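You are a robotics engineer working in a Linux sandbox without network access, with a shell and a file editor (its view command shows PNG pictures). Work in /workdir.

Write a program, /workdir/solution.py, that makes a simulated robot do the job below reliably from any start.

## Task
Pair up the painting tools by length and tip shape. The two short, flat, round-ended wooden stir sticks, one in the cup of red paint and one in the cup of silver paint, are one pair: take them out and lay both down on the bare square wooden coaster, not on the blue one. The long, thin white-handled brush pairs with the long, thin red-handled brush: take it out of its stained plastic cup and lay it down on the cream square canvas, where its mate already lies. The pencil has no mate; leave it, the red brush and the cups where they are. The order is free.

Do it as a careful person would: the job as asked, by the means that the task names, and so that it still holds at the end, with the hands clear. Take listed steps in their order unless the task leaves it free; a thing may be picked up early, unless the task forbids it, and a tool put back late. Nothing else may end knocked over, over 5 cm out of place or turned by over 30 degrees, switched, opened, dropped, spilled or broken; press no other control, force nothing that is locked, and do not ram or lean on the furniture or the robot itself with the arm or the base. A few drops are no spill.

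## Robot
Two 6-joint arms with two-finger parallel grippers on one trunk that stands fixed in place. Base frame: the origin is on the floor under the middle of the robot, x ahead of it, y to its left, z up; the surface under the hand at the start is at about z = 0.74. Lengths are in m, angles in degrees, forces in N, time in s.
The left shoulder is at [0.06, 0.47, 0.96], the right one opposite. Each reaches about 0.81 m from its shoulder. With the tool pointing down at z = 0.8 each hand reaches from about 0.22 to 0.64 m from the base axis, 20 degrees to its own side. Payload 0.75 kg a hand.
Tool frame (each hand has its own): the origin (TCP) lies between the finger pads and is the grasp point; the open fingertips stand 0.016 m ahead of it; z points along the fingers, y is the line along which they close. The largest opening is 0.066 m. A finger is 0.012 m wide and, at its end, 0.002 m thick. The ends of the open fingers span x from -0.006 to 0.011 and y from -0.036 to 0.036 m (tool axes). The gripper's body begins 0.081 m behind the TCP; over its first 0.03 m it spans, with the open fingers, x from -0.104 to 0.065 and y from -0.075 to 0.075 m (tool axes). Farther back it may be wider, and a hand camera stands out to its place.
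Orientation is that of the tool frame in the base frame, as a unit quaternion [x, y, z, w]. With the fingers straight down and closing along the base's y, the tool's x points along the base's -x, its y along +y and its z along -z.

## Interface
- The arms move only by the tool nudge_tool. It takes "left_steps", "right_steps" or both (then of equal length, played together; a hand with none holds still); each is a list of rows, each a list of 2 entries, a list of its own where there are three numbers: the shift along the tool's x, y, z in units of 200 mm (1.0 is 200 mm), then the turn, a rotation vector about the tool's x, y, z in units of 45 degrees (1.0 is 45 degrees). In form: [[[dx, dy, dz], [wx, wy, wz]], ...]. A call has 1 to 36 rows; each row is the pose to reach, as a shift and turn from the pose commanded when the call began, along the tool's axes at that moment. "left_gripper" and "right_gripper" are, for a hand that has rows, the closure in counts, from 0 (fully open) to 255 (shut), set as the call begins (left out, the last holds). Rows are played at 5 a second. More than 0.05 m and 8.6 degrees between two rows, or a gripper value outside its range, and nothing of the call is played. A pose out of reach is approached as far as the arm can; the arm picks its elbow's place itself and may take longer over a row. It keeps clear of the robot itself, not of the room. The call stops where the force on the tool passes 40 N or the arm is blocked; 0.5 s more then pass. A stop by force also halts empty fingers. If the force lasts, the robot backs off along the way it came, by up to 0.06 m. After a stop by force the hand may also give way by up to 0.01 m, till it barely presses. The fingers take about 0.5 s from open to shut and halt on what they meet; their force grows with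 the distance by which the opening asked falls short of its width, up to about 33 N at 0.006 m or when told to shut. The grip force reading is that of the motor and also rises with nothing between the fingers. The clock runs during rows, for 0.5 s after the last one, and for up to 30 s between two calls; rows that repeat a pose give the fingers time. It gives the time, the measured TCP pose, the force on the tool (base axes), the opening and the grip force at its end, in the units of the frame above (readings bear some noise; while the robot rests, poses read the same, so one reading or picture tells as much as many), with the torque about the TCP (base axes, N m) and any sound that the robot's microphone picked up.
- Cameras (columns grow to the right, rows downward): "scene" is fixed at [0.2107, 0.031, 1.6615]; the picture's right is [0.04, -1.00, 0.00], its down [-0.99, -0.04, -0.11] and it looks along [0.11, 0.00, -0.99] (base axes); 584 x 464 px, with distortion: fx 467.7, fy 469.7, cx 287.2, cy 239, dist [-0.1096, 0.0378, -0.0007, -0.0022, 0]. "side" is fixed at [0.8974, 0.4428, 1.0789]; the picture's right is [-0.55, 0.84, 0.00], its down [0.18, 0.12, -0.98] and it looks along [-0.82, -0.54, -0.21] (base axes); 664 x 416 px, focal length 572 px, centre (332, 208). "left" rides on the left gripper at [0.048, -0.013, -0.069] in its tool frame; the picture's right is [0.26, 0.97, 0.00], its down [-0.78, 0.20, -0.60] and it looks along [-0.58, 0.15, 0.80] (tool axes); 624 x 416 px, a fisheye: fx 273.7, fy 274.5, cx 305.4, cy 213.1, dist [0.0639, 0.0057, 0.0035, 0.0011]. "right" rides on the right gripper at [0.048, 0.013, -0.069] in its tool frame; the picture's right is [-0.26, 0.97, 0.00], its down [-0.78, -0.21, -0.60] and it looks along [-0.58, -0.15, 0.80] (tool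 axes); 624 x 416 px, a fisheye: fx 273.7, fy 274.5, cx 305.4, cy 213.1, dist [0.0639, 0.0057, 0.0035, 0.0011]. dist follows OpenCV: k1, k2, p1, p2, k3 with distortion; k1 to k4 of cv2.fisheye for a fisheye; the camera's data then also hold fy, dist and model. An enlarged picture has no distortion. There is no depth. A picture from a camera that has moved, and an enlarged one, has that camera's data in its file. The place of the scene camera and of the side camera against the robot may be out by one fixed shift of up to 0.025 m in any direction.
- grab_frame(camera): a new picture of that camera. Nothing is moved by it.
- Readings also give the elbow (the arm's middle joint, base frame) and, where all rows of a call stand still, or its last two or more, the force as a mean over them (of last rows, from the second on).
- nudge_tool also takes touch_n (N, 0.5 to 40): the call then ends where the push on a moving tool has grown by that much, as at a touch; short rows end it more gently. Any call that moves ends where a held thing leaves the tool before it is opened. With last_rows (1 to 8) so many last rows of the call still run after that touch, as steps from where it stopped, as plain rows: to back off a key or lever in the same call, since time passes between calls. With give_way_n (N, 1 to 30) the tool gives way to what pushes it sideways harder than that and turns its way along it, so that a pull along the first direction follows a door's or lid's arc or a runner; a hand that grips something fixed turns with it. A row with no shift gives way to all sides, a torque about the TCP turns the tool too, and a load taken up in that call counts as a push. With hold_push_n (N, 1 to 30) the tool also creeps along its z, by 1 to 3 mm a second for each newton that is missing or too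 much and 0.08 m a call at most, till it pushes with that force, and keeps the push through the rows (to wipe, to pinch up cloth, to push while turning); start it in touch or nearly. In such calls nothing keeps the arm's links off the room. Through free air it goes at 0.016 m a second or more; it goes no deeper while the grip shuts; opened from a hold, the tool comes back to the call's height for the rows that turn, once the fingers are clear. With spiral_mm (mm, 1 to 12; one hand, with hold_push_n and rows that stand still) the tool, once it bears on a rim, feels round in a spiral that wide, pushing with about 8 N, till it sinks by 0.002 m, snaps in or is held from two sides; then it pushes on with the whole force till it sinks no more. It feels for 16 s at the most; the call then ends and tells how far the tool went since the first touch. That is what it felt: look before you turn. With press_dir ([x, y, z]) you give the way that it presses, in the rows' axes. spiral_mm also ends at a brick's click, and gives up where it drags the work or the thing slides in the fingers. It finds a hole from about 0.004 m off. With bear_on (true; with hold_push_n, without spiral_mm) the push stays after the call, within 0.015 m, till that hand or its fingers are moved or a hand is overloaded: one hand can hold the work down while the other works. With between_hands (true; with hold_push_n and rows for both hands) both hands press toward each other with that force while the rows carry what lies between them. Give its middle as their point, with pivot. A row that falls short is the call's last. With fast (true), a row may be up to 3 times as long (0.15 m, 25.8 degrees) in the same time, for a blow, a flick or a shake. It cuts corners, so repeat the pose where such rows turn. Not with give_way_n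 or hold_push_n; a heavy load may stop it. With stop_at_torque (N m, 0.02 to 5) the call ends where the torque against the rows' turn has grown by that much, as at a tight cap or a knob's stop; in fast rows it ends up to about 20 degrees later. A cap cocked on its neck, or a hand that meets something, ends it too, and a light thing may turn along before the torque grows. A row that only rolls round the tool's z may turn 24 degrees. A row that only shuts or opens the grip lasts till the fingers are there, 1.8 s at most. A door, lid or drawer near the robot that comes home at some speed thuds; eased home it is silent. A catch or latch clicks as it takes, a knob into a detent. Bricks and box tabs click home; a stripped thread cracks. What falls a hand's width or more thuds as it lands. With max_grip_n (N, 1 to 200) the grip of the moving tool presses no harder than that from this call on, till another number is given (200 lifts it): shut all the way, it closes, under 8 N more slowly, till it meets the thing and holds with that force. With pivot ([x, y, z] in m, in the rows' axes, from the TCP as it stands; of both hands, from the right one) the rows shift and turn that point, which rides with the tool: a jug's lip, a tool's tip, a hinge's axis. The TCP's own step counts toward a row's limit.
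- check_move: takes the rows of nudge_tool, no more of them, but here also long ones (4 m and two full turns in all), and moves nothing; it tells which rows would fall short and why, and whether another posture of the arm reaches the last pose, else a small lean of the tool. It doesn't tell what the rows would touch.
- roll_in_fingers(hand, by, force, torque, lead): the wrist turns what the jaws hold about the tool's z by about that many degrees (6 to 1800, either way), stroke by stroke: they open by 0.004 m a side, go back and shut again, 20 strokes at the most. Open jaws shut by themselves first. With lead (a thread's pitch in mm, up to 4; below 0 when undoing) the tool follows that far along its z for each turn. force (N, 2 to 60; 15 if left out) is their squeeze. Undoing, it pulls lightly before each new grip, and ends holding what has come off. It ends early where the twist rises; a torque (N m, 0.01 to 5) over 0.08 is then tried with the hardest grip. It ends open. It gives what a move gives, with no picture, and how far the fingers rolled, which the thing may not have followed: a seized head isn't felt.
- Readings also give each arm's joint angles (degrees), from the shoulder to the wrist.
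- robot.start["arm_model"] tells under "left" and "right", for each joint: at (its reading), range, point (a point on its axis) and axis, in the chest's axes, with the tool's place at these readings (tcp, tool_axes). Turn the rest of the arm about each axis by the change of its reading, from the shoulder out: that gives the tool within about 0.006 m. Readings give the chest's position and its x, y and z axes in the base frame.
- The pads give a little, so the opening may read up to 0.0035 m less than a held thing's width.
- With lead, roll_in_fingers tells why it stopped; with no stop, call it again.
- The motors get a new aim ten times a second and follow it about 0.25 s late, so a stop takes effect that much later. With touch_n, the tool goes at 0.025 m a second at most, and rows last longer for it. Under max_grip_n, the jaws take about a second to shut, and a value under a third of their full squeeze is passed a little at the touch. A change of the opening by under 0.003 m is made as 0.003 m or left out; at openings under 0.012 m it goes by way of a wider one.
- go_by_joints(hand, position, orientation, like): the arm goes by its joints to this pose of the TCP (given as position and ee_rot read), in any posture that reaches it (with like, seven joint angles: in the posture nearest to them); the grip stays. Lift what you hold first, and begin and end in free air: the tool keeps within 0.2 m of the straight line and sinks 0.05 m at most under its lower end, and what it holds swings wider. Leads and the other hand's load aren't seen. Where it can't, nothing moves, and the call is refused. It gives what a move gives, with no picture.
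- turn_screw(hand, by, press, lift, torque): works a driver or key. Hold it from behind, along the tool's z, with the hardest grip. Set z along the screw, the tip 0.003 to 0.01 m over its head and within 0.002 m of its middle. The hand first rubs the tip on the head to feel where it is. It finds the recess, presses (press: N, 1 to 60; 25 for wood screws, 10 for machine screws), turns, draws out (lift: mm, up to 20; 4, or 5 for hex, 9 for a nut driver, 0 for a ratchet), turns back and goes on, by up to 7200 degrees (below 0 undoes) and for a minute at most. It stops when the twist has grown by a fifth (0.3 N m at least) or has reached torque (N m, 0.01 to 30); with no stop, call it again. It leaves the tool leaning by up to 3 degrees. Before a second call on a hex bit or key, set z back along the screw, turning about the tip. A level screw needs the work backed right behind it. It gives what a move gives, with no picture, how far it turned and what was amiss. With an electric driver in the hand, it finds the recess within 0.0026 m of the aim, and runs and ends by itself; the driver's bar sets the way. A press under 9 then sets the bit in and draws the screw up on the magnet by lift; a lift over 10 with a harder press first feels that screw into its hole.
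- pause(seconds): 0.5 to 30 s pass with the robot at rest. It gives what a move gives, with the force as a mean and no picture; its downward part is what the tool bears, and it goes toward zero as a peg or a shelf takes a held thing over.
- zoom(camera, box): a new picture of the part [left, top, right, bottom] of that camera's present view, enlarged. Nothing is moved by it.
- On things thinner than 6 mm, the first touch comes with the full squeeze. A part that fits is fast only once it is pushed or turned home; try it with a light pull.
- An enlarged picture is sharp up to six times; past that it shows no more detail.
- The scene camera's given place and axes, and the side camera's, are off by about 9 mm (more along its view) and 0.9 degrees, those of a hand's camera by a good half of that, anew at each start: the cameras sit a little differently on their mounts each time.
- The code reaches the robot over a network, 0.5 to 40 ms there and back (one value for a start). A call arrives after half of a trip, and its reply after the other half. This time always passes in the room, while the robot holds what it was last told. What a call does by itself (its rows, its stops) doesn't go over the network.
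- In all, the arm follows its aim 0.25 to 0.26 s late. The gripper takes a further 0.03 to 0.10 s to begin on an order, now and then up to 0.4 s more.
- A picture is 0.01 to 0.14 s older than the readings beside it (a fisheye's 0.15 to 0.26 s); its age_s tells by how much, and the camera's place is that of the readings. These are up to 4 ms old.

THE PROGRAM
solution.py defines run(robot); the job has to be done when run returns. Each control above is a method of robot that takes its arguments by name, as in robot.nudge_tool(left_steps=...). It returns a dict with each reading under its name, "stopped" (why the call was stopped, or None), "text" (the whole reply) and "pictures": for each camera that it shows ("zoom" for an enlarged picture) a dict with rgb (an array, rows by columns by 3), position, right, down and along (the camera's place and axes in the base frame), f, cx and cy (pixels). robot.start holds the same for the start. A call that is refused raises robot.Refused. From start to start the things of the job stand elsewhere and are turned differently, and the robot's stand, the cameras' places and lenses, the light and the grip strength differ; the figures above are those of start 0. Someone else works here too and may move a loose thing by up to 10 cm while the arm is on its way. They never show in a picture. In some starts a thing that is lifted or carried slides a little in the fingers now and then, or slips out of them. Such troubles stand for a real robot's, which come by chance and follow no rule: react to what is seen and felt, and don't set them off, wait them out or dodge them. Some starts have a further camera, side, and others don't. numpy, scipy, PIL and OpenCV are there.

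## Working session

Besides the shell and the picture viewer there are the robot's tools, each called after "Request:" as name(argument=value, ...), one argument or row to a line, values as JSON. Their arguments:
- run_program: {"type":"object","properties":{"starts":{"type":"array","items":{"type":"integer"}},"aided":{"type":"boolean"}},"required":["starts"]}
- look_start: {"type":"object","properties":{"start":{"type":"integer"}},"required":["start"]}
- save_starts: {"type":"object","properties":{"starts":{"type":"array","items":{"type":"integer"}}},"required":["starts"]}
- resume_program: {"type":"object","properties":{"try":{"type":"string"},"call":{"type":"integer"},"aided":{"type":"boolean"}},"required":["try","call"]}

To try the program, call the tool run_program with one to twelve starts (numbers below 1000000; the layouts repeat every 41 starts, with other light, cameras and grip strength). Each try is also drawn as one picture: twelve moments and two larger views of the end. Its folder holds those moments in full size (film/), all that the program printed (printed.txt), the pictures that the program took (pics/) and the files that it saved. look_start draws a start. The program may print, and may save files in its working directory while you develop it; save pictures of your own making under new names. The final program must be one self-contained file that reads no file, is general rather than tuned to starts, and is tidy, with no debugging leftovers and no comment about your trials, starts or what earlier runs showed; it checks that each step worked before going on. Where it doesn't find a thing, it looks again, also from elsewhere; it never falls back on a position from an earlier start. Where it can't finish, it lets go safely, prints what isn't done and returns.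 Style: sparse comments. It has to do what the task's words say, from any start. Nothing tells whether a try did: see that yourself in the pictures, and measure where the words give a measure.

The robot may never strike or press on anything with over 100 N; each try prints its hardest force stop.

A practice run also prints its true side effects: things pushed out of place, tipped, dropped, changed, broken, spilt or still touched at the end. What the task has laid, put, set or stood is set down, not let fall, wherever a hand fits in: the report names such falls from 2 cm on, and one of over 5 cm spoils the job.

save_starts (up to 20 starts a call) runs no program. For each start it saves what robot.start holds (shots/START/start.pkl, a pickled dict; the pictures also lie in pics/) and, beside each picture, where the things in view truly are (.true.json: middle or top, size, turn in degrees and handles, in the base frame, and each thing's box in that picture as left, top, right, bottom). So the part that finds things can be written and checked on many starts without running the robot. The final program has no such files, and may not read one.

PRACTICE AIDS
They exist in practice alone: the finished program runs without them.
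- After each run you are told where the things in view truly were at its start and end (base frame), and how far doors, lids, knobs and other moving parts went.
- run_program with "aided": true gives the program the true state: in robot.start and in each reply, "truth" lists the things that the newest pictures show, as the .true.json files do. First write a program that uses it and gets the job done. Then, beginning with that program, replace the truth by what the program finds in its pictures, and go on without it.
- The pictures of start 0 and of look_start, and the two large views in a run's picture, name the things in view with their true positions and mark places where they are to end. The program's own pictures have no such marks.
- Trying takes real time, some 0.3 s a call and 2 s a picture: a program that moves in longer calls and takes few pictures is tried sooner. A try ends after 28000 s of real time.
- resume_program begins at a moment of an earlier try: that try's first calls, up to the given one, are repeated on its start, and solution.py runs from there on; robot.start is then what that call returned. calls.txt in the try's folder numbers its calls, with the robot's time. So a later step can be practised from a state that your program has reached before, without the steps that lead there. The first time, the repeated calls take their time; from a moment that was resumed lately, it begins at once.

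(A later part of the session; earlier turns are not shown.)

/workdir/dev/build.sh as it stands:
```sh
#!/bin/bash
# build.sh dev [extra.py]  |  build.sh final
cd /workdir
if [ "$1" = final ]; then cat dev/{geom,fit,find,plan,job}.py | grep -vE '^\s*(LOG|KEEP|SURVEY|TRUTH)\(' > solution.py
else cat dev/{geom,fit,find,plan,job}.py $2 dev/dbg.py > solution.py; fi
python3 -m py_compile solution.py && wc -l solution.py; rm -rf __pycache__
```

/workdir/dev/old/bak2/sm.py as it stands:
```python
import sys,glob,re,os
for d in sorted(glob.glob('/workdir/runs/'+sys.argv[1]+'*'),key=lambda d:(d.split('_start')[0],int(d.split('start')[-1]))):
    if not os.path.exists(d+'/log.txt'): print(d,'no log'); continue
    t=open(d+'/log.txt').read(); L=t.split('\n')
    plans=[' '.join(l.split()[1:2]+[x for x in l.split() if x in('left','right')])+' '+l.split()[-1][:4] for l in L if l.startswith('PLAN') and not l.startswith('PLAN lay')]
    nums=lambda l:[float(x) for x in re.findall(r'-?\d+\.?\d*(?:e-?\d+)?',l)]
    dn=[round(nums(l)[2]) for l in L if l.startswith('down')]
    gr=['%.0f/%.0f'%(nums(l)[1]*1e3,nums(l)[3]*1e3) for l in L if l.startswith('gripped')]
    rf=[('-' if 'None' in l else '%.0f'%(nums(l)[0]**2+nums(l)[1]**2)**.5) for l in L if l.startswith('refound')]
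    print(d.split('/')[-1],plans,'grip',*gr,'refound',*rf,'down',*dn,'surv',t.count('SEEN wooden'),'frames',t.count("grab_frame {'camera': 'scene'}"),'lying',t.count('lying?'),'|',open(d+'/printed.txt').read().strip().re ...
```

Request:
run_program(
  starts=[66,67,68,69,70,82,84,85,86,88],
)

```text
start 66: the program ran to its end; ended at 141 s after 89 calls; force stops 0; side effects: none; picture: runs/036_start66/film.png
truly, at the start (base frame, m): red stir stick middle [0.296, 0.039, 0.791], turned -45.0 degrees; square coaster middle [0.513, -0.023, 0.743], turned -91.0 degrees; silver stir stick middle [0.333, -0.127, 0.791], turned 11.0 degrees; art brush middle [0.504, 0.158, 0.814], turned 110.0 degrees; stretched canvas middle [0.31, 0.25, 0.758], turned -90.0 degrees; silver paint cup middle [0.33, -0.11, 0.768], turned -90.0 degrees; red paint cup middle [0.31, 0.05, 0.768], turned -30.0 degrees; pencil middle [0.3, -0.2, 0.744], turned -90.0 degrees; sponge middle [0.495, -0.225, 0.756]; craft brush middle [0.348, 0.25, 0.78], turned -90.0 degrees; gold paint flip lid middle [0.532, 0.346, 0.836], turned to -0.0 degrees (shut 0.0, open 150.0); gold paint cap middle [0.532, 0.346, 0.824], turned -1.0 degrees; stained cup middle [0.48, 0.15, 0.771], turned -90.0 degrees; sanding block middle [0.595, -0.225, 0.755], turned -86.0 degrees; pearl paint flip lid middle [0.557, 0.402, 0.836], turned to -0.0 degrees (shut 0.0, open 150.0); pearl paint cap middle [0.557, 0.402, 0.824], turned -5.0 degrees
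truly, at the end (base frame, m): red stir stick middle [0.504, -0.005, 0.747], turned -107.0 degrees; square coaster middle [0.51, -0.023, 0.743], turned -91.0 degrees; silver stir stick middle [0.506, -0.039, 0.747], turned -95.0 degrees; art brush middle [0.288, 0.177, 0.78], turned -82.0 degrees; stretched canvas middle [0.31, 0.25, 0.758], turned -90.0 degrees; black paint flip lid middle [0.455, -0.735, 0.836], turned to -0.0 degrees (shut 0.0, open 150.0); black paint cap middle [0.455, -0.735, 0.824], turned -115.0 degrees; white paint flip lid middle [0.501, -0.7, 0.836], turned to -0.0 degrees (shut 0.0, open 150.0); white paint cap middle [0.501, -0.7, 0.824], turned -101.0 degrees; blue paint flip lid middle [0.547, -0.665, 0.836], turned to -0.0 degrees (shut 0.0, open 150.0); black paint bottle middle [0.455, -0.735, 0.784], turned -115.0 degrees; blue paint cap middle [0.547, -0.665, 0.824], turned -87.0 degrees; kitchen scale tare button middle [0.458, -0.44, 0.759], slid to -0.0 (shut 0.0, open 0.002); white paint bottle middle [0.501, -0.7, 0.784], turned -101.0 degrees; round blank middle [0.505, -0.555, 0.743], turned -90.0 degrees; blue paint bottle middle [0.547, -0.665, 0.784], turned -87.0 degrees
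truly, parts that move: gold paint flip lid turns from 0 (shut) to 150 (open) degrees: -0 at the start, -0 to -0 on the way, -0 at the end; pearl paint flip lid turns from 0 (shut) to 150 (open) degrees: -0 at the start, -0 to -0 on the way, -0 at the end; black paint flip lid turns from 0 (shut) to 150 (open) degrees: -0 at the start, -0 to -0 on the way, -0 at the end; white paint flip lid turns from 0 (shut) to 150 (open) degrees: -0 at the start, -0 to -0 on the way, -0 at the end; blue paint flip lid turns from 0 (shut) to 150 (open) degrees: -0 at the start, -0 to -0 on the way, -0 at the end; kitchen scale tare button slides from 0 (shut) to 2 (open) mm: -0 at the start, -0 to -0 on the way, -0 at the end

start 67: the program ran to its end; ended at 139 s after 95 calls; force stops 0; side effects: none; picture: runs/036_start67/film.png
truly, at the start (base frame, m): red stir stick middle [0.296, 0.089, 0.791], turned -45.0 degrees; square coaster middle [0.462, 0.066, 0.743], turned 141.0 degrees; silver stir stick middle [0.333, -0.077, 0.791], turned 11.0 degrees; art brush middle [0.504, 0.208, 0.814], turned 110.0 degrees; stretched canvas middle [0.31, 0.3, 0.758], turned -90.0 degrees; gold paint flip lid middle [0.532, 0.396, 0.836], turned to -0.0 degrees (shut 0.0, open 150.0); silver paint cup middle [0.33, -0.06, 0.768], turned -90.0 degrees; gold paint cap middle [0.532, 0.396, 0.824], turned -1.0 degrees; pearl paint flip lid middle [0.557, 0.452, 0.836], turned to -0.0 degrees (shut 0.0, open 150.0); red paint cup middle [0.31, 0.1, 0.768], turned -30.0 degrees; pearl paint cap middle [0.557, 0.452, 0.824], turned -5.0 degrees; gold paint bottle middle [0.532, 0.396, 0.784], turned -1.0 degrees; pencil middle [0.3, -0.15, 0.744], turned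 -90.0 degrees; craft brush middle [0.348, 0.3, 0.78], turned -90.0 degrees; pearl paint bottle middle [0.557, 0.452, 0.784], turned -5.0 degrees; sponge middle [0.495, -0.175, 0.756]
truly, at the end (base frame, m): red stir stick middle [0.456, 0.081, 0.747], turned -67.0 degrees; square coaster middle [0.462, 0.073, 0.743], turned 140.0 degrees; silver stir stick middle [0.471, 0.06, 0.747], turned -56.0 degrees; art brush middle [0.319, 0.261, 0.78], turned -84.0 degrees; stretched canvas middle [0.31, 0.3, 0.758], turned -90.0 degrees; black paint flip lid middle [0.455, -0.685, 0.836], turned to -0.0 degrees (shut 0.0, open 150.0); black paint cap middle [0.455, -0.685, 0.824], turned -115.0 degrees; white paint flip lid middle [0.501, -0.65, 0.836], turned to -0.0 degrees (shut 0.0, open 150.0); white paint cap middle [0.501, -0.65, 0.824], turned -101.0 degrees; black paint bottle middle [0.455, -0.685, 0.784], turned -115.0 degrees; blue paint flip lid middle [0.547, -0.615, 0.836], turned to -0.0 degrees (shut 0.0, open 150.0); blue paint cap middle [0.547, -0.615, 0.824], turned -87.0 degrees; white paint bottle middle [0.501, -0.65, 0.784], turned -101.0 degrees; pearl paint flip lid middle [0.557, 0.452, 0.836], turned to -0.0 degrees (shut 0.0, open 150.0); gold paint flip lid middle [0.532, 0.396, 0.836], turned to -0.0 degrees (shut 0.0, open 150.0); blue paint bottle middle [0.547, -0.615, 0.784], turned -87.0 degrees
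truly, parts that move: gold paint flip lid turns from 0 (shut) to 150 (open) degrees: -0 at the start, -0 to -0 on the way, -0 at the end; pearl paint flip lid turns from 0 (shut) to 150 (open) degrees: -0 at the start, -0 to -0 on the way, -0 at the end; black paint flip lid turns from 0 (shut) to 150 (open) degrees: -0 at the start, -0 to -0 on the way, -0 at the end; blue paint flip lid turns from 0 (shut) to 150 (open) degrees: -0 at the start, -0 to -0 on the way, -0 at the end; kitchen scale tare button slides from 0 (shut) to 2 (open) mm: -0 at the start, -0 to -0 on the way, -0 at the end; white paint flip lid turns from 0 (shut) to 150 (open) degrees: -0 at the start, -0 to -0 on the way, -0 at the end

start 68: the program ran to its end; ended at 140 s after 90 calls; force stops 0; side effects: none; picture: runs/036_start68/film.png
truly, at the start (base frame, m): red stir stick middle [0.296, -0.011, 0.791], turned -45.0 degrees; square coaster middle [0.586, -0.014, 0.743], turned 37.0 degrees; silver stir stick middle [0.333, -0.177, 0.791], turned 11.0 degrees; art brush middle [0.504, 0.108, 0.814], turned 110.0 degrees; stretched canvas middle [0.31, 0.2, 0.758], turned -90.0 degrees; silver paint cup middle [0.33, -0.16, 0.768], turned -90.0 degrees; pencil middle [0.3, -0.25, 0.744], turned -90.0 degrees; craft brush middle [0.348, 0.2, 0.78], turned -90.0 degrees; sponge middle [0.495, -0.275, 0.756]; red paint cup middle [0.31, 0.0, 0.768], turned -30.0 degrees; gold paint flip lid middle [0.532, 0.296, 0.836], turned to -0.0 degrees (shut 0.0, open 150.0); gold paint cap middle [0.532, 0.296, 0.824], turned -1.0 degrees; stained cup middle [0.48, 0.1, 0.771], turned -90.0 degrees; pearl paint flip lid middle [0.557, 0.352, 0.836], turned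 to -0.0 degrees (shut 0.0, open 150.0); sanding block middle [0.595, -0.275, 0.755], turned -86.0 degrees; gold paint bottle middle [0.532, 0.296, 0.784], turned -1.0 degrees
truly, at the end (base frame, m): red stir stick middle [0.59, -0.007, 0.747], turned -75.0 degrees; square coaster middle [0.587, -0.011, 0.743], turned 37.0 degrees; silver stir stick middle [0.591, -0.027, 0.747], turned -78.0 degrees; art brush middle [0.316, 0.161, 0.78], turned -86.0 degrees; stretched canvas middle [0.31, 0.2, 0.758], turned -90.0 degrees; white paint flip lid middle [0.501, -0.75, 0.836], turned to -0.0 degrees (shut 0.0, open 150.0); kitchen scale tare button middle [0.458, -0.49, 0.759], slid to -0.0 (shut 0.0, open 0.002); white paint cap middle [0.501, -0.75, 0.824], turned -101.0 degrees; blue paint flip lid middle [0.547, -0.715, 0.836], turned to -0.0 degrees (shut 0.0, open 150.0); blue paint cap middle [0.547, -0.715, 0.824], turned -87.0 degrees; black paint bottle middle [0.455, -0.785, 0.784], turned -115.0 degrees; round blank middle [0.505, -0.605, 0.743], turned -90.0 degrees; white paint bottle middle [0.501, -0.75, 0.784], turned -101.0 degrees; blue paint bottle middle [0.547, -0.715, 0.784], turned -87.0 degrees; kitchen scale middle [0.523, -0.445, 0.749], turned -90.0 degrees; red paint tube middle [0.624, 0.61, 0.83], turned 173.0 degrees
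truly, parts that move: gold paint flip lid turns from 0 (shut) to 150 (open) degrees: -0 at the start, -0 to -0 on the way, -0 at the end; pearl paint flip lid turns from 0 (shut) to 150 (open) degrees: -0 at the start, -0 to -0 on the way, -0 at the end; black paint flip lid turns from 0 (shut) to 150 (open) degrees: -0 at the start, -0 to -0 on the way, -0 at the end; white paint flip lid turns from 0 (shut) to 150 (open) degrees: -0 at the start, -0 to -0 on the way, -0 at the end; kitchen scale tare button slides from 0 (shut) to 2 (open) mm: -0 at the start, -0 to -0 on the way, -0 at the end; blue paint flip lid turns from 0 (shut) to 150 (open) degrees: -0 at the start, -0 to -0 on the way, -0 at the end

start 69: the program ran to its end; ended at 139 s after 86 calls; force stops 0; side effects: none; picture: runs/036_start69/film.png
truly, at the start (base frame, m): red stir stick middle [0.346, 0.039, 0.791], turned -45.0 degrees; square coaster middle [0.506, -0.023, 0.743], turned 75.0 degrees; silver stir stick middle [0.383, -0.127, 0.791], turned 11.0 degrees; art brush middle [0.554, 0.158, 0.814], turned 110.0 degrees; stretched canvas middle [0.36, 0.25, 0.758], turned -90.0 degrees; silver paint cup middle [0.38, -0.11, 0.768], turned -90.0 degrees; red paint cup middle [0.36, 0.05, 0.768], turned -30.0 degrees; pencil middle [0.35, -0.2, 0.744], turned -90.0 degrees; craft brush middle [0.397, 0.25, 0.78], turned -90.0 degrees; sponge middle [0.545, -0.225, 0.756]; stained cup middle [0.53, 0.15, 0.771], turned -90.0 degrees; gold paint flip lid middle [0.582, 0.346, 0.836], turned to -0.0 degrees (shut 0.0, open 150.0); gold paint cap middle [0.582, 0.346, 0.824], turned -1.0 degrees; sanding block middle [0.645, -0.225, 0.755], turned -86.0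 degrees; gold paint bottle middle [0.582, 0.346, 0.784], turned -1.0 degrees
truly, at the end (base frame, m): red stir stick middle [0.513, -0.015, 0.747], turned -159.0 degrees; square coaster middle [0.508, -0.019, 0.743], turned 75.0 degrees; silver stir stick middle [0.492, -0.024, 0.747], turned 19.0 degrees; art brush middle [0.353, 0.204, 0.78], turned 88.0 degrees; stretched canvas middle [0.36, 0.25, 0.758], turned -90.0 degrees; black paint flip lid middle [0.505, -0.735, 0.836], turned to -0.0 degrees (shut 0.0, open 150.0); black paint cap middle [0.505, -0.735, 0.824], turned -115.0 degrees; white paint flip lid middle [0.551, -0.7, 0.836], turned to -0.0 degrees (shut 0.0, open 150.0); white paint cap middle [0.551, -0.7, 0.824], turned -101.0 degrees; black paint bottle middle [0.505, -0.735, 0.784], turned -115.0 degrees; blue paint flip lid middle [0.597, -0.665, 0.836], turned to -0.0 degrees (shut 0.0, open 150.0); kitchen scale tare button middle [0.508, -0.44, 0.759], slid to -0.0 (shut 0.0, open 0.002); blue paint cap middle [0.597, -0.665, 0.824], turned -87.0 degrees; white paint bottle middle [0.551, -0.7, 0.784], turned -101.0 degrees; round blank middle [0.555, -0.555, 0.743], turned -90.0 degrees; blue paint bottle middle [0.597, -0.665, 0.784], turned -87.0 degrees
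truly, parts that move: gold paint flip lid turns from 0 (shut) to 150 (open) degrees: -0 at the start, -0 to -0 on the way, -0 at the end; kitchen scale tare button slides from 0 (shut) to 2 (open) mm: -0 at the start, -0 to -0 on the way, -0 at the end; pearl paint flip lid turns from 0 (shut) to 150 (open) degrees: -0 at the start, -0 to -0 on the way, -0 at the end; black paint flip lid turns from 0 (shut) to 150 (open) degrees: -0 at the start, -0 to -0 on the way, -0 at the end; white paint flip lid turns from 0 (shut) to 150 (open) degrees: -0 at the start, -0 to -0 on the way, -0 at the end; blue paint flip lid turns from 0 (shut) to 150 (open) degrees: -0 at the start, -0 to -0 on the way, -0 at the end

start 70: the program ran to its end; ended at 140 s after 90 calls; force stops 0; side effects: none; picture: runs/036_start70/film.png
truly, at the start (base frame, m): red stir stick middle [0.296, 0.089, 0.791], turned -45.0 degrees; square coaster middle [0.459, -0.012, 0.743], turned 174.0 degrees; silver stir stick middle [0.333, -0.077, 0.791], turned 11.0 degrees; art brush middle [0.504, 0.208, 0.814], turned 110.0 degrees; stretched canvas middle [0.31, 0.3, 0.758], turned -90.0 degrees; gold paint flip lid middle [0.532, 0.396, 0.836], turned to -0.0 degrees (shut 0.0, open 150.0); gold paint cap middle [0.532, 0.396, 0.824], turned -1.0 degrees; craft brush middle [0.348, 0.3, 0.78], turned -90.0 degrees; pearl paint flip lid middle [0.557, 0.452, 0.836], turned to -0.0 degrees (shut 0.0, open 150.0); pearl paint cap middle [0.557, 0.452, 0.824], turned -5.0 degrees; gold paint bottle middle [0.532, 0.396, 0.784], turned -1.0 degrees; silver paint cup middle [0.33, -0.06, 0.768], turned -90.0 degrees; stained cup middle [0.48, 0.2, 0.771], turned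 -90.0 degrees; pearl paint bottle middle [0.557, 0.452, 0.784], turned -5.0 degrees; red paint cup middle [0.31, 0.1, 0.768], turned -30.0 degrees; pencil middle [0.3, -0.15, 0.744], turned -90.0 degrees
truly, at the end (base frame, m): red stir stick middle [0.473, 0.013, 0.747], turned -162.0 degrees; square coaster middle [0.457, -0.008, 0.743], turned 174.0 degrees; silver stir stick middle [0.447, -0.001, 0.747], turned -162.0 degrees; art brush middle [0.313, 0.256, 0.78], turned -80.0 degrees; stretched canvas middle [0.31, 0.3, 0.758], turned -90.0 degrees; black paint flip lid middle [0.455, -0.685, 0.836], turned to -0.0 degrees (shut 0.0, open 150.0); black paint cap middle [0.455, -0.685, 0.824], turned -115.0 degrees; white paint flip lid middle [0.501, -0.65, 0.836], turned to -0.0 degrees (shut 0.0, open 150.0); white paint cap middle [0.501, -0.65, 0.824], turned -101.0 degrees; black paint bottle middle [0.455, -0.685, 0.784], turned -115.0 degrees; blue paint flip lid middle [0.547, -0.615, 0.836], turned to -0.0 degrees (shut 0.0, open 150.0); blue paint cap middle [0.547, -0.615, 0.824], turned -87.0 degrees; white paint bottle middle [0.501, -0.65, 0.784], turned -101.0 degrees; pearl paint flip lid middle [0.557, 0.452, 0.836], turned to -0.0 degrees (shut 0.0, open 150.0); gold paint flip lid middle [0.532, 0.396, 0.836], turned to -0.0 degrees (shut 0.0, open 150.0); pearl paint cap middle [0.557, 0.452, 0.824], turned -5.0 degrees
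truly, parts that move: gold paint flip lid turns from 0 (shut) to 150 (open) degrees: -0 at the start, -0 to -0 on the way, -0 at the end; pearl paint flip lid turns from 0 (shut) to 150 (open) degrees: -0 at the start, -0 to -0 on the way, -0 at the end; blue paint flip lid turns from 0 (shut) to 150 (open) degrees: -0 at the start, -0 to -0 on the way, -0 at the end; kitchen scale tare button slides from 0 (shut) to 2 (open) mm: -0 at the start, -0 to -0 on the way, -0 at the end; black paint flip lid turns from 0 (shut) to 150 (open) degrees: -0 at the start, -0 to -0 on the way, -0 at the end; white paint flip lid turns from 0 (shut) to 150 (open) degrees: -0 at the start, -0 to -0 on the way, -0 at the end

start 82: the program ran to its end; ended at 277 s after 216 calls; force stops 0; side effects: none; picture: runs/036_start82/film.png
truly, at the start (base frame, m): red stir stick middle [0.296, -0.011, 0.791], turned -45.0 degrees; square coaster middle [0.452, -0.058, 0.743], turned -103.0 degrees; silver stir stick middle [0.333, -0.177, 0.791], turned 11.0 degrees; art brush middle [0.504, 0.108, 0.814], turned 110.0 degrees; stretched canvas middle [0.31, 0.2, 0.758], turned -90.0 degrees; craft brush middle [0.348, 0.2, 0.78], turned -90.0 degrees; gold paint flip lid middle [0.532, 0.296, 0.836], turned to -0.0 degrees (shut 0.0, open 150.0); gold paint cap middle [0.532, 0.296, 0.824], turned -1.0 degrees; silver paint cup middle [0.33, -0.16, 0.768], turned -90.0 degrees; stained cup middle [0.48, 0.1, 0.771], turned -90.0 degrees; pearl paint flip lid middle [0.557, 0.352, 0.836], turned to -0.0 degrees (shut 0.0, open 150.0); gold paint bottle middle [0.532, 0.296, 0.784], turned -1.0 degrees; red paint cup middle [0.31, 0.0, 0.768], turned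 -30.0 degrees; pearl paint cap middle [0.557, 0.352, 0.824], turned -5.0 degrees; pencil middle [0.3, -0.25, 0.744], turned -90.0 degrees; pearl paint bottle middle [0.557, 0.352, 0.784], turned -5.0 degrees
truly, at the end (base frame, m): red stir stick middle [0.294, -0.006, 0.793], turned -119.0 degrees; square coaster middle [0.451, -0.06, 0.743], turned -102.0 degrees; silver stir stick middle [0.442, -0.066, 0.747], turned -147.0 degrees; art brush middle [0.298, 0.16, 0.78], turned 80.0 degrees; stretched canvas middle [0.31, 0.201, 0.758], turned -90.0 degrees; black paint flip lid middle [0.455, -0.785, 0.836], turned to -0.0 degrees (shut 0.0, open 150.0); black paint cap middle [0.455, -0.785, 0.824], turned -115.0 degrees; kitchen scale tare button middle [0.458, -0.49, 0.759], slid to -0.0 (shut 0.0, open 0.002); white paint flip lid middle [0.501, -0.75, 0.836], turned to -0.0 degrees (shut 0.0, open 150.0); white paint cap middle [0.501, -0.75, 0.824], turned -101.0 degrees; blue paint flip lid middle [0.547, -0.715, 0.836], turned to -0.0 degrees (shut 0.0, open 150.0); blue paint cap middle [0.547, -0.715, 0.824], turned -87.0 degrees; round blank middle [0.505, -0.605, 0.743], turned -90.0 degrees; black paint bottle middle [0.455, -0.785, 0.784], turned -115.0 degrees; white paint bottle middle [0.501, -0.75, 0.784], turned -101.0 degrees; blue paint bottle middle [0.547, -0.715, 0.784], turned -87.0 degrees
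truly, parts that move: gold paint flip lid turns from 0 (shut) to 150 (open) degrees: -0 at the start, -0 to -0 on the way, -0 at the end; pearl paint flip lid turns from 0 (shut) to 150 (open) degrees: -0 at the start, -0 to -0 on the way, -0 at the end; black paint flip lid turns from 0 (shut) to 150 (open) degrees: -0 at the start, -0 to -0 on the way, -0 at the end; kitchen scale tare button slides from 0 (shut) to 2 (open) mm: -0 at the start, -0 to -0 on the way, -0 at the end; white paint flip lid turns from 0 (shut) to 150 (open) degrees: -0 at the start, -0 to -0 on the way, -0 at the end; blue paint flip lid turns from 0 (shut) to 150 (open) degrees: -0 at the start, -0 to -0 on the way, -0 at the end
red stir stick: the fingers missed it
Not done: the red stir stick is not seen lying on the wooden coaster.

start 84: the program ran to its end; ended at 135 s after 86 calls; force stops 0; side effects: none; picture: runs/036_start84/film.png
truly, at the start (base frame, m): red stir stick middle [0.346, -0.011, 0.791], turned -45.0 degrees; square coaster middle [0.598, -0.023, 0.743], turned 163.0 degrees; silver stir stick middle [0.383, -0.177, 0.791], turned 11.0 degrees; art brush middle [0.554, 0.108, 0.814], turned 110.0 degrees; stretched canvas middle [0.36, 0.2, 0.758], turned -90.0 degrees; red paint cup middle [0.36, 0.0, 0.768], turned -30.0 degrees; silver paint cup middle [0.38, -0.16, 0.768], turned -90.0 degrees; craft brush middle [0.398, 0.2, 0.78], turned -90.0 degrees; pencil middle [0.35, -0.25, 0.744], turned -90.0 degrees; stained cup middle [0.53, 0.1, 0.771], turned -90.0 degrees; sponge middle [0.545, -0.275, 0.756]
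truly, at the end (base frame, m): red stir stick middle [0.597, -0.027, 0.747], turned -73.0 degrees; square coaster middle [0.594, -0.03, 0.743], turned 163.0 degrees; silver stir stick middle [0.606, -0.044, 0.747], turned -63.0 degrees; art brush middle [0.346, 0.25, 0.78], turned 106.0 degrees; stretched canvas middle [0.36, 0.201, 0.758], turned -90.0 degrees; black paint flip lid middle [0.505, -0.785, 0.836], turned to -0.0 degrees (shut 0.0, open 150.0); black paint cap middle [0.505, -0.785, 0.824], turned -115.0 degrees; kitchen scale tare button middle [0.508, -0.49, 0.759], slid to -0.0 (shut 0.0, open 0.002); white paint flip lid middle [0.551, -0.75, 0.836], turned to -0.0 degrees (shut 0.0, open 150.0); white paint cap middle [0.551, -0.75, 0.824], turned -101.0 degrees; black paint bottle middle [0.505, -0.785, 0.784], turned -115.0 degrees; blue paint flip lid middle [0.597, -0.715, 0.836], turned to -0.0 degrees (shut 0.0, open 150.0); blue paint cap middle [0.597, -0.715, 0.824], turned -87.0 degrees; round blank middle [0.555, -0.605, 0.743], turned -90.0 degrees; white paint bottle middle [0.551, -0.75, 0.784], turned -101.0 degrees; blue paint bottle middle [0.597, -0.715, 0.784], turned -87.0 degrees
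truly, parts that move: kitchen scale tare button slides from 0 (shut) to 2 (open) mm: -0 at the start, -0 to -0 on the way, -0 at the end; gold paint flip lid turns from 0 (shut) to 150 (open) degrees: -0 at the start, -0 to -0 on the way, -0 at the end; pearl paint flip lid turns from 0 (shut) to 150 (open) degrees: -0 at the start, -0 to -0 on the way, -0 at the end; black paint flip lid turns from 0 (shut) to 150 (open) degrees: -0 at the start, -0 to -0 on the way, -0 at the end; white paint flip lid turns from 0 (shut) to 150 (open) degrees: -0 at the start, -0 to -0 on the way, -0 at the end; blue paint flip lid turns from 0 (shut) to 150 (open) degrees: -0 at the start, -0 to -0 on the way, -0 at the end

start 85: the program ran to its end; ended at 141 s after 94 calls; force stops 0; side effects: none; picture: runs/036_start85/film.png
truly, at the start (base frame, m): red stir stick middle [0.346, -0.011, 0.791], turned -45.0 degrees; square coaster middle [0.564, -0.01, 0.743], turned -134.0 degrees; silver stir stick middle [0.383, -0.177, 0.791], turned 11.0 degrees; art brush middle [0.554, 0.108, 0.814], turned 110.0 degrees; stretched canvas middle [0.36, 0.2, 0.758], turned -90.0 degrees; craft brush middle [0.397, 0.2, 0.78], turned -90.0 degrees; red paint cup middle [0.36, 0.0, 0.768], turned -30.0 degrees; stained cup middle [0.53, 0.1, 0.771], turned -90.0 degrees; silver paint cup middle [0.38, -0.16, 0.768], turned -90.0 degrees; gold paint flip lid middle [0.582, 0.296, 0.836], turned to -0.0 degrees (shut 0.0, open 150.0); gold paint cap middle [0.582, 0.296, 0.824], turned -1.0 degrees; pencil middle [0.35, -0.25, 0.744], turned -90.0 degrees; gold paint bottle middle [0.582, 0.296, 0.784], turned -1.0 degrees; pearl paint flip lid middle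 [0.607, 0.352, 0.836], turned to -0.0 degrees (shut 0.0, open 150.0); pearl paint cap middle [0.607, 0.352, 0.824], turned -5.0 degrees; pearl paint bottle middle [0.607, 0.352, 0.784], turned -5.0 degrees
truly, at the end (base frame, m): red stir stick middle [0.563, 0.001, 0.747], turned -68.0 degrees; square coaster middle [0.562, -0.018, 0.743], turned -133.0 degrees; silver stir stick middle [0.572, -0.023, 0.747], turned -70.0 degrees; art brush middle [0.347, 0.163, 0.78], turned 72.0 degrees; stretched canvas middle [0.36, 0.2, 0.758], turned -90.0 degrees; black paint flip lid middle [0.505, -0.785, 0.836], turned to -0.0 degrees (shut 0.0, open 150.0); kitchen scale tare button middle [0.508, -0.49, 0.759], slid to -0.0 (shut 0.0, open 0.002); black paint cap middle [0.505, -0.785, 0.824], turned -115.0 degrees; white paint flip lid middle [0.551, -0.75, 0.836], turned to -0.0 degrees (shut 0.0, open 150.0); white paint cap middle [0.551, -0.75, 0.824], turned -101.0 degrees; blue paint flip lid middle [0.597, -0.715, 0.836], turned to -0.0 degrees (shut 0.0, open 150.0); black paint bottle middle [0.505, -0.785, 0.784], turned -115.0 degrees; round blank middle [0.555, -0.605, 0.743], turned -90.0 degrees; blue paint cap middle [0.597, -0.715, 0.824], turned -87.0 degrees; white paint bottle middle [0.551, -0.75, 0.784], turned -101.0 degrees; kitchen scale middle [0.573, -0.445, 0.749], turned -90.0 degrees
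truly, parts that move: gold paint flip lid turns from 0 (shut) to 150 (open) degrees: -0 at the start, -0 to -0 on the way, -0 at the end; pearl paint flip lid turns from 0 (shut) to 150 (open) degrees: -0 at the start, -0 to -0 on the way, -0 at the end; black paint flip lid turns from 0 (shut) to 150 (open) degrees: -0 at the start, -0 to -0 on the way, -0 at the end; kitchen scale tare button slides from 0 (shut) to 2 (open) mm: -0 at the start, -0 to -0 on the way, -0 at the end; white paint flip lid turns from 0 (shut) to 150 (open) degrees: -0 at the start, -0 to -0 on the way, -0 at the end; blue paint flip lid turns from 0 (shut) to 150 (open) degrees: -0 at the start, -0 to -0 on the way, -0 at the end

start 86: the program ran to its end; ended at 141 s after 91 calls; force stops 0; side effects: none; picture: runs/036_start86/film.png
truly, at the start (base frame, m): red stir stick middle [0.296, -0.011, 0.791], turned -45.0 degrees; square coaster middle [0.58, -0.033, 0.743], turned -128.0 degrees; silver stir stick middle [0.333, -0.177, 0.791], turned 11.0 degrees; art brush middle [0.504, 0.108, 0.814], turned 110.0 degrees; stretched canvas middle [0.31, 0.2, 0.758], turned -90.0 degrees; silver paint cup middle [0.33, -0.16, 0.768], turned -90.0 degrees; red paint cup middle [0.31, 0.0, 0.768], turned -30.0 degrees; craft brush middle [0.347, 0.2, 0.78], turned -90.0 degrees; pencil middle [0.3, -0.25, 0.744], turned -90.0 degrees; stained cup middle [0.48, 0.1, 0.771], turned -90.0 degrees; gold paint flip lid middle [0.532, 0.296, 0.836], turned to -0.0 degrees (shut 0.0, open 150.0); gold paint cap middle [0.532, 0.296, 0.824], turned -1.0 degrees; sponge middle [0.495, -0.275, 0.756]; gold paint bottle middle [0.532, 0.296, 0.784], turned -1.0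 degrees; pearl paint flip lid middle [0.557, 0.352, 0.836], turned to -0.0 degrees (shut 0.0, open 150.0); sanding block middle [0.595, -0.275, 0.755], turned -86.0 degrees
truly, at the end (base frame, m): red stir stick middle [0.576, -0.022, 0.747], turned -69.0 degrees; square coaster middle [0.575, -0.029, 0.743], turned -128.0 degrees; silver stir stick middle [0.584, -0.043, 0.747], turned -61.0 degrees; art brush middle [0.287, 0.16, 0.78], turned 85.0 degrees; stretched canvas middle [0.31, 0.203, 0.758], turned -90.0 degrees; white paint flip lid middle [0.501, -0.75, 0.836], turned to -0.0 degrees (shut 0.0, open 150.0); kitchen scale tare button middle [0.458, -0.49, 0.759], slid to -0.0 (shut 0.0, open 0.002); white paint cap middle [0.501, -0.75, 0.824], turned -101.0 degrees; blue paint flip lid middle [0.547, -0.715, 0.836], turned to -0.0 degrees (shut 0.0, open 150.0); blue paint cap middle [0.547, -0.715, 0.824], turned -87.0 degrees; black paint bottle middle [0.455, -0.785, 0.784], turned -115.0 degrees; round blank middle [0.505, -0.605, 0.743], turned -90.0 degrees; white paint bottle middle [0.501, -0.75, 0.784], turned -101.0 degrees; blue paint bottle middle [0.547, -0.715, 0.784], turned -87.0 degrees; kitchen scale middle [0.523, -0.445, 0.749], turned -90.0 degrees; pearl paint flip lid middle [0.557, 0.352, 0.836], turned to -0.0 degrees (shut 0.0, open 150.0)
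truly, parts that move: gold paint flip lid turns from 0 (shut) to 150 (open) degrees: -0 at the start, -0 to -0 on the way, -0 at the end; pearl paint flip lid turns from 0 (shut) to 150 (open) degrees: -0 at the start, -0 to -0 on the way, -0 at the end; black paint flip lid turns from 0 (shut) to 150 (open) degrees: -0 at the start, -0 to -0 on the way, -0 at the end; white paint flip lid turns from 0 (shut) to 150 (open) degrees: -0 at the start, -0 to -0 on the way, -0 at the end; kitchen scale tare button slides from 0 (shut) to 2 (open) mm: -0 at the start, -0 to -0 on the way, -0 at the end; blue paint flip lid turns from 0 (shut) to 150 (open) degrees: -0 at the start, -0 to -0 on the way, -0 at the end

start 88: the program ran to its end; ended at 151 s after 97 calls; force stops 0; side effects: none; picture: runs/036_start88/film.png
truly, at the start (base frame, m): red stir stick middle [0.296, 0.089, 0.791], turned -45.0 degrees; square coaster middle [0.507, 0.059, 0.743], turned -125.0 degrees; silver stir stick middle [0.333, -0.077, 0.791], turned 11.0 degrees; art brush middle [0.504, 0.208, 0.814], turned 110.0 degrees; stretched canvas middle [0.31, 0.3, 0.758], turned -90.0 degrees; silver paint cup middle [0.33, -0.06, 0.768], turned -90.0 degrees; pencil middle [0.3, -0.15, 0.744], turned -90.0 degrees; red paint cup middle [0.31, 0.1, 0.768], turned -30.0 degrees; sponge middle [0.495, -0.175, 0.756]; craft brush middle [0.347, 0.3, 0.78], turned -90.0 degrees; stained cup middle [0.48, 0.2, 0.771], turned -90.0 degrees; gold paint flip lid middle [0.532, 0.396, 0.836], turned to -0.0 degrees (shut 0.0, open 150.0); sanding block middle [0.595, -0.175, 0.755], turned -86.0 degrees; gold paint cap middle [0.532, 0.396, 0.824], turned -1.0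 degrees; gold paint bottle middle [0.532, 0.396, 0.784], turned -1.0 degrees; pearl paint flip lid middle [0.557, 0.452, 0.836], turned to -0.0 degrees (shut 0.0, open 150.0)
truly, at the end (base frame, m): red stir stick middle [0.505, 0.076, 0.747], turned -104.0 degrees; square coaster middle [0.505, 0.058, 0.743], turned -125.0 degrees; silver stir stick middle [0.508, 0.048, 0.747], turned -99.0 degrees; art brush middle [0.323, 0.261, 0.78], turned -75.0 degrees; stretched canvas middle [0.31, 0.3, 0.758], turned -90.0 degrees; black paint flip lid middle [0.455, -0.685, 0.836], turned to -0.0 degrees (shut 0.0, open 150.0); black paint cap middle [0.455, -0.685, 0.824], turned -115.0 degrees; white paint flip lid middle [0.501, -0.65, 0.836], turned to -0.0 degrees (shut 0.0, open 150.0); white paint cap middle [0.501, -0.65, 0.824], turned -101.0 degrees; black paint bottle middle [0.455, -0.685, 0.784], turned -115.0 degrees; blue paint flip lid middle [0.547, -0.615, 0.836], turned to -0.0 degrees (shut 0.0, open 150.0); blue paint cap middle [0.547, -0.615, 0.824], turned -87.0 degrees; white paint bottle middle [0.501, -0.65, 0.784], turned -101.0 degrees; pearl paint flip lid middle [0.557, 0.452, 0.836], turned to -0.0 degrees (shut 0.0, open 150.0); gold paint flip lid middle [0.532, 0.396, 0.836], turned to -0.0 degrees (shut 0.0, open 150.0); pearl paint cap middle [0.557, 0.452, 0.824], turned -5.0 degrees
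truly, parts that move: gold paint flip lid turns from 0 (shut) to 150 (open) degrees: -0 at the start, -0 to -0 on the way, -0 at the end; pearl paint flip lid turns from 0 (shut) to 150 (open) degrees: -0 at the start, -0 to -0 on the way, -0 at the end; black paint flip lid turns from 0 (shut) to 150 (open) degrees: -0 at the start, -0 to -0 on the way, -0 at the end; kitchen scale tare button slides from 0 (shut) to 2 (open) mm: -0 at the start, -0 to -0 on the way, -0 at the end; white paint flip lid turns from 0 (shut) to 150 (open) degrees: -0 at the start, -0 to -0 on the way, -0 at the end; blue paint flip lid turns from 0 (shut) to 150 (open) degrees: -0 at the start, -0 to -0 on the way, -0 at the end
```

```bash
cd /workdir; ls runs/036_start82 runs/036_start82/pics | head -150 | tr '\n' ' '; echo; cut -c1-150 runs/036_start82/calls.txt | sed -n 55,125p
```

```text
runs/036_start82: calls.txt film film.png pics printed.txt solution.py  runs/036_start82/pics: 000_left.json 000_left.png 000_right.json 000_right.png 000_scene.json 000_scene.png 000_side.json 000_side.png 004_scene.json 004_scene.png 005_zoom.json 005_zoom.png 006_zoom.json 006_zoom.png 007_zoom.json 007_zoom.png 008_zoom.json 008_zoom.png 009_zoom.json 009_zoom.png 012_left.json 012_left.png 013_zoom.json 013_zoom.png 015_zoom.json 015_zoom.png 017_zoom.json 017_zoom.png 030_left.json 030_left.png 047_scene.json 047_scene.png 048_zoom.json 048_zoom.png 049_zoom.json 049_zoom.png 050_zoom.json 050_zoom.png 051_zoom.json 051_zoom.png 054_right.json 054_right.png 055_zoom.json 055_zoom.png 057_zoom.json 057_zoom.png 059_zoom.json 059_zoom.png 067_right.json 067_right.png 079_scene.json 079_scene.png 080_zoom.json 080_zoom.png 081_zoom.json 081_zoom.png 082_zoom.json 082_zoom.png 085_zoom.json 085_zoom.png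 087_zoom.json 087_zoom.png 090_zoom.json 090_zoom.png 101_scene.json 101_scene.png 102_zoom.json 102_zoom.png 103_zoom.json 103_zoom.png 104_zoom.json 104_zoom.png 105_zoom.json 105_zoom.png 106_zoom.json 106_zoom.png 108_zoom.json 108_zoom.png 109_zoom.json 109_zoom.png 110_zoom.json 110_zoom.png 111_zoom.json 111_zoom.png 112_scene.json 112_scene.png 113_zoom.json 113_zoom.png 114_zoom.json 114_zoom.png 115_zoom.json 115_zoom.png 116_zoom.json 116_zoom.png 117_zoom.json 117_zoom.png 118_zoom.json 118_zoom.png 120_zoom.json 120_zoom.png 121_zoom.json 121_zoom.png 122_zoom.json 122_zoom.png 124_right.json 124_right.png 125_zoom.json 125_zoom.png 126_zoom.json 126_zoom.png 127_zoom.json 127_zoom.png 128_zoom.json 128_zoom.png 129_zoom.json 129_zoom.png 130_zoom.json 130_zoom.png 132_zoom.json 132_zoom.png 133_zoom.json 133_zoom.png 134_zoom.json 134_zoom.png 135_zoom.json 135_zoom.png 136_zoom.json 136_zoom.png 137_zoom.json 137_zoom.png 138_zoom.json 138_zoom.png 142_left.json 142_left.png 143_zoom.json 143_zoom.png 144_zoom.json 144_zoom.png 145_zoom.json 145_zoom.png 146_zoom.json 
55 88.5 s nudge_tool
56 88.6 s grab_frame
57 90.4 s nudge_tool
58 91.4 s nudge_tool
59 92.7 s nudge_tool
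60 93.6 s nudge_tool
61 94.5 s nudge_tool
62 95.8 s nudge_tool
63 97.0 s nudge_tool
64 97.9 s nudge_tool
65 102.7 s nudge_tool
66 102.7 s grab_frame
67 103.7 s zoom
68 104.6 s zoom
69 106.7 s zoom
70 111.5 s nudge_tool
71 111.5 s zoom
72 113.6 s nudge_tool
73 113.6 s zoom
74 115.5 s nudge_tool
75 116.6 s nudge_tool
76 116.6 s zoom
77 117.9 s nudge_tool
78 118.8 s nudge_tool
79 123.8 s nudge_tool
80 125.1 s nudge_tool
81 126.4 s nudge_tool
82 127.3 s nudge_tool
83 132.0 s nudge_tool
84 132.1 s grab_frame
85 133.2 s zoom
86 134.3 s zoom
87 138.5 s zoom
88 138.9 s zoom
89 139.4 s zoom
90 143.1 s zoom
91 143.5 s zoom
92 143.8 s zoom
93 144.2 s zoom
94 144.5 s grab_frame
95 145.8 s zoom
96 147.3 s zoom
97 147.7 s zoom
98 148.2 s zoom
99 148.7 s zoom
100 152.4 s zoom
101 152.7 s zoom
102 153.1 s zoom
103 153.4 s zoom
104 157.4 s nudge_tool
105 157.4 s grab_frame
106 158.6 s zoom
107 158.7 s zoom
108 158.8 s zoom
109 158.9 s zoom
110 159.0 s zoom
111 162.4 s zoom
112 162.8 s zoom
113 163.1 s zoom
114 163.4 s zoom
115 163.8 s zoom
116 164.1 s zoom
117 164.4 s zoom
118 164.8 s zoom
119 168.8 s nudge_tool
120 172.5 s nudge_tool
121 172.5 s grab_frame
122 173.8 s zoom
123 178.7 s zoom
124 179.0 s zoom
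125 179.3 s zoom
```

View /workdir/runs/036_start82/film.png

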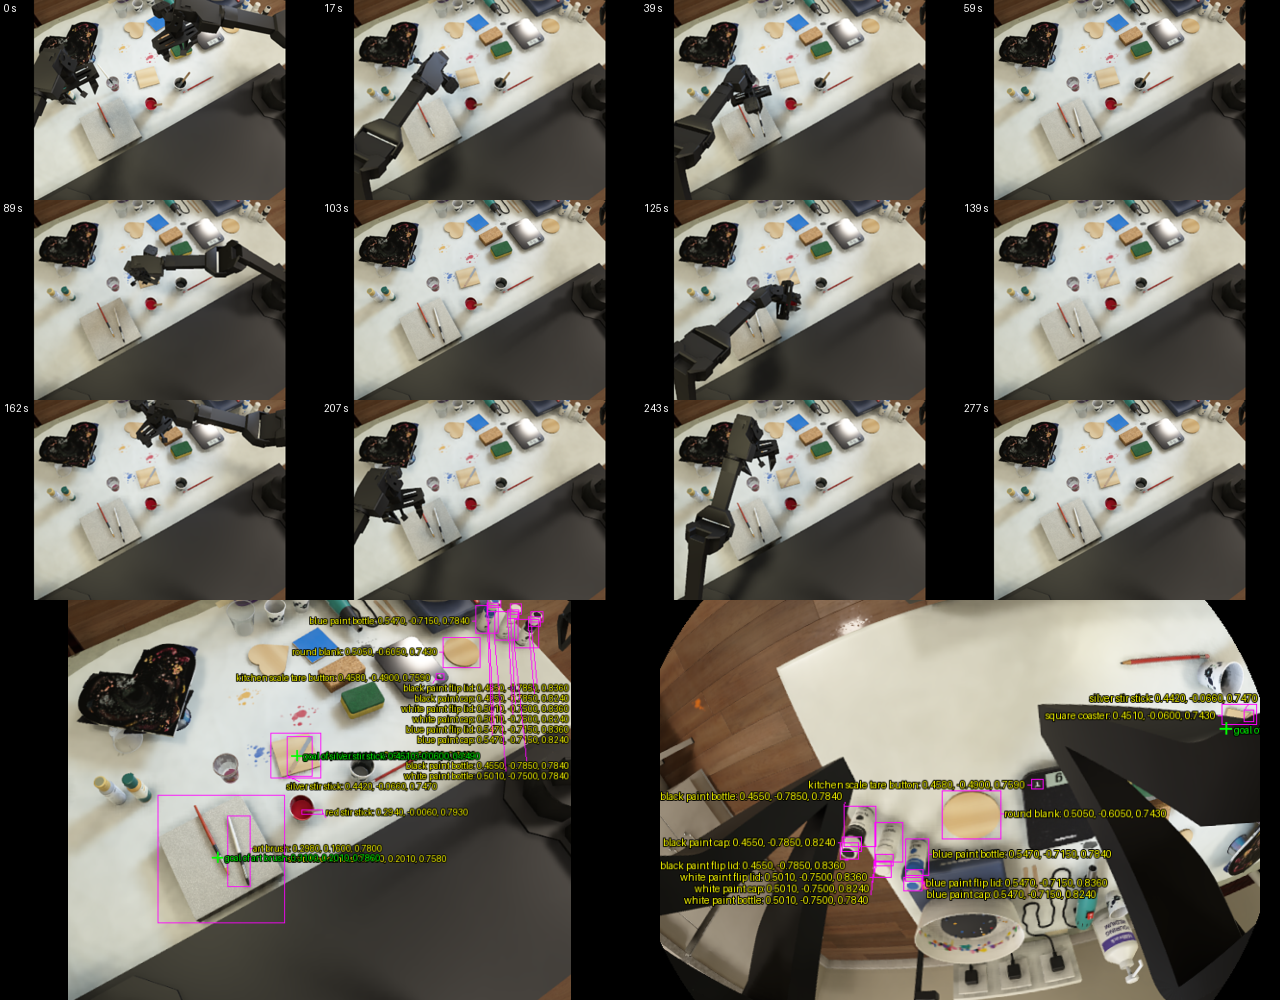

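```bash
cd /workdir; dev/build.sh dev; cat dev/v.py dev/sm.py
```

```text
1729 solution.py
import sys,pickle; sys.path.insert(0,'dev')
from mont import show
L=pickle.load(open(sys.argv[1]+'/log.pkl','rb'))
cols=int(sys.argv[2]); sc=float(sys.argv[3]); idx=[int(a) for a in sys.argv[4:]]
show([L[i]['pic']['rgb'] for i in idx],cols,scale=sc,labels=[f"{i} {L[i].get('tag','')}" for i in idx])
import sys,glob,re,os
nums=lambda l:[float(x) for x in re.findall(r'-?\d+\.?\d*(?:e-?\d+)?',l)]
for d in sorted(glob.glob('/workdir/runs/'+sys.argv[1]+'*'),key=lambda d:(d.split('_start')[0],int(d.split('start')[-1]))):
    if not os.path.exists(d+'/log.txt'): print(d,'no log'); continue
    t=open(d+'/log.txt').read(); L=t.split('\n'); ev=[]
    for l in L:
        w=l.split()
        if l.startswith('PLAN') and not l.startswith('PLAN lay'):
            k=[i for i,x in enumerate(w) if x in('left','right')]
            ev.append('\n   '+w[1]+(' %s %s/%.0f/%s c%s'%(w[k[0]][0],w[k[0]+1],float(w[k[0]+2])*1e3,w[k[0]+3],w[-1][:4]) if k else ' NOPLAN(%s)'%w[-1]))
        if l.startswith('gripped'): n=nums(l); ev.append('g%.1f/%.0f/%.0f'%(n[0]*1e3,n[1]*1e3,n[3]*1e3))
        if l.startswith('refound'): ev.append('rf-' if 'None' in l else 'rf%.0f'%(nums(l)[0]**2+nums(l)[1]**2)**.5)
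        if l.startswith('down'): ev.append('dn%.0f'%nums(l)[2])
        if l.startswith('DROP'): ev.append('DROP')
        if l.startswith('CRASH'): ev.append('CRASH')
        if l.startswith('TEXT') and ('stopped' in l or 'sound' in l): ev.append('['+l.split('|')[-1][:70]+']')
    out=' '.join(ev)
    print(d.split('/')[-1],'surv',t.count('SEEN wooden'),'frames',t.count("grab_frame {'camera': 'scene'}"),out if len(sys.argv)>2 else out.replace('\n  ',' |'))
```

Request:
run_program(
  starts=[82],
  aided=true,
)

```text
start 82: the program ran to its end; ended at 151 s after 107 calls; force stops 0; side effects: none; picture: runs/037_start82/film.png
truly, at the start (base frame, m): red stir stick middle [0.296, -0.011, 0.791], turned -45.0 degrees; square coaster middle [0.452, -0.058, 0.743], turned -103.0 degrees; silver stir stick middle [0.333, -0.177, 0.791], turned 11.0 degrees; art brush middle [0.504, 0.108, 0.814], turned 110.0 degrees; stretched canvas middle [0.31, 0.2, 0.758], turned -90.0 degrees; craft brush middle [0.348, 0.2, 0.78], turned -90.0 degrees; gold paint flip lid middle [0.532, 0.296, 0.836], turned to -0.0 degrees (shut 0.0, open 150.0); gold paint cap middle [0.532, 0.296, 0.824], turned -1.0 degrees; silver paint cup middle [0.33, -0.16, 0.768], turned -90.0 degrees; stained cup middle [0.48, 0.1, 0.771], turned -90.0 degrees; pearl paint flip lid middle [0.557, 0.352, 0.836], turned to -0.0 degrees (shut 0.0, open 150.0); gold paint bottle middle [0.532, 0.296, 0.784], turned -1.0 degrees; red paint cup middle [0.31, 0.0, 0.768], turned -30.0 degrees; pearl paint cap middle [0.557, 0.352, 0.824], turned -5.0 degrees; pencil middle [0.3, -0.25, 0.744], turned -90.0 degrees; pearl paint bottle middle [0.557, 0.352, 0.784], turned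 -5.0 degrees
truly, at the end (base frame, m): red stir stick middle [0.458, -0.043, 0.747], turned -137.0 degrees; square coaster middle [0.452, -0.051, 0.743], turned -103.0 degrees; silver stir stick middle [0.442, -0.06, 0.747], turned 42.0 degrees; art brush middle [0.296, 0.16, 0.78], turned 80.0 degrees; stretched canvas middle [0.31, 0.2, 0.758], turned -90.0 degrees; black paint flip lid middle [0.455, -0.785, 0.836], turned to -0.0 degrees (shut 0.0, open 150.0); black paint cap middle [0.455, -0.785, 0.824], turned -115.0 degrees; kitchen scale tare button middle [0.458, -0.49, 0.759], slid to -0.0 (shut 0.0, open 0.002); white paint flip lid middle [0.501, -0.75, 0.836], turned to -0.0 degrees (shut 0.0, open 150.0); white paint cap middle [0.501, -0.75, 0.824], turned -101.0 degrees; blue paint flip lid middle [0.547, -0.715, 0.836], turned to -0.0 degrees (shut 0.0, open 150.0); blue paint cap middle [0.547, -0.715, 0.824], turned -87.0 degrees; black paint bottle middle [0.455, -0.785, 0.784], turned -115.0 degrees; round blank middle [0.505, -0.605, 0.743], turned -90.0 degrees; white paint bottle middle [0.501, -0.75, 0.784], turned -101.0 degrees; blue paint bottle middle [0.547, -0.715, 0.784], turned -87.0 degrees
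truly, parts that move: gold paint flip lid turns from 0 (shut) to 150 (open) degrees: -0 at the start, -0 to -0 on the way, -0 at the end; pearl paint flip lid turns from 0 (shut) to 150 (open) degrees: -0 at the start, -0 to -0 on the way, -0 at the end; black paint flip lid turns from 0 (shut) to 150 (open) degrees: -0 at the start, -0 to -0 on the way, -0 at the end; kitchen scale tare button slides from 0 (shut) to 2 (open) mm: -0 at the start, -0 to -0 on the way, -0 at the end; white paint flip lid turns from 0 (shut) to 150 (open) degrees: -0 at the start, -0 to -0 on the way, -0 at the end; blue paint flip lid turns from 0 (shut) to 150 (open) degrees: -0 at the start, -0 to -0 on the way, -0 at the end
```

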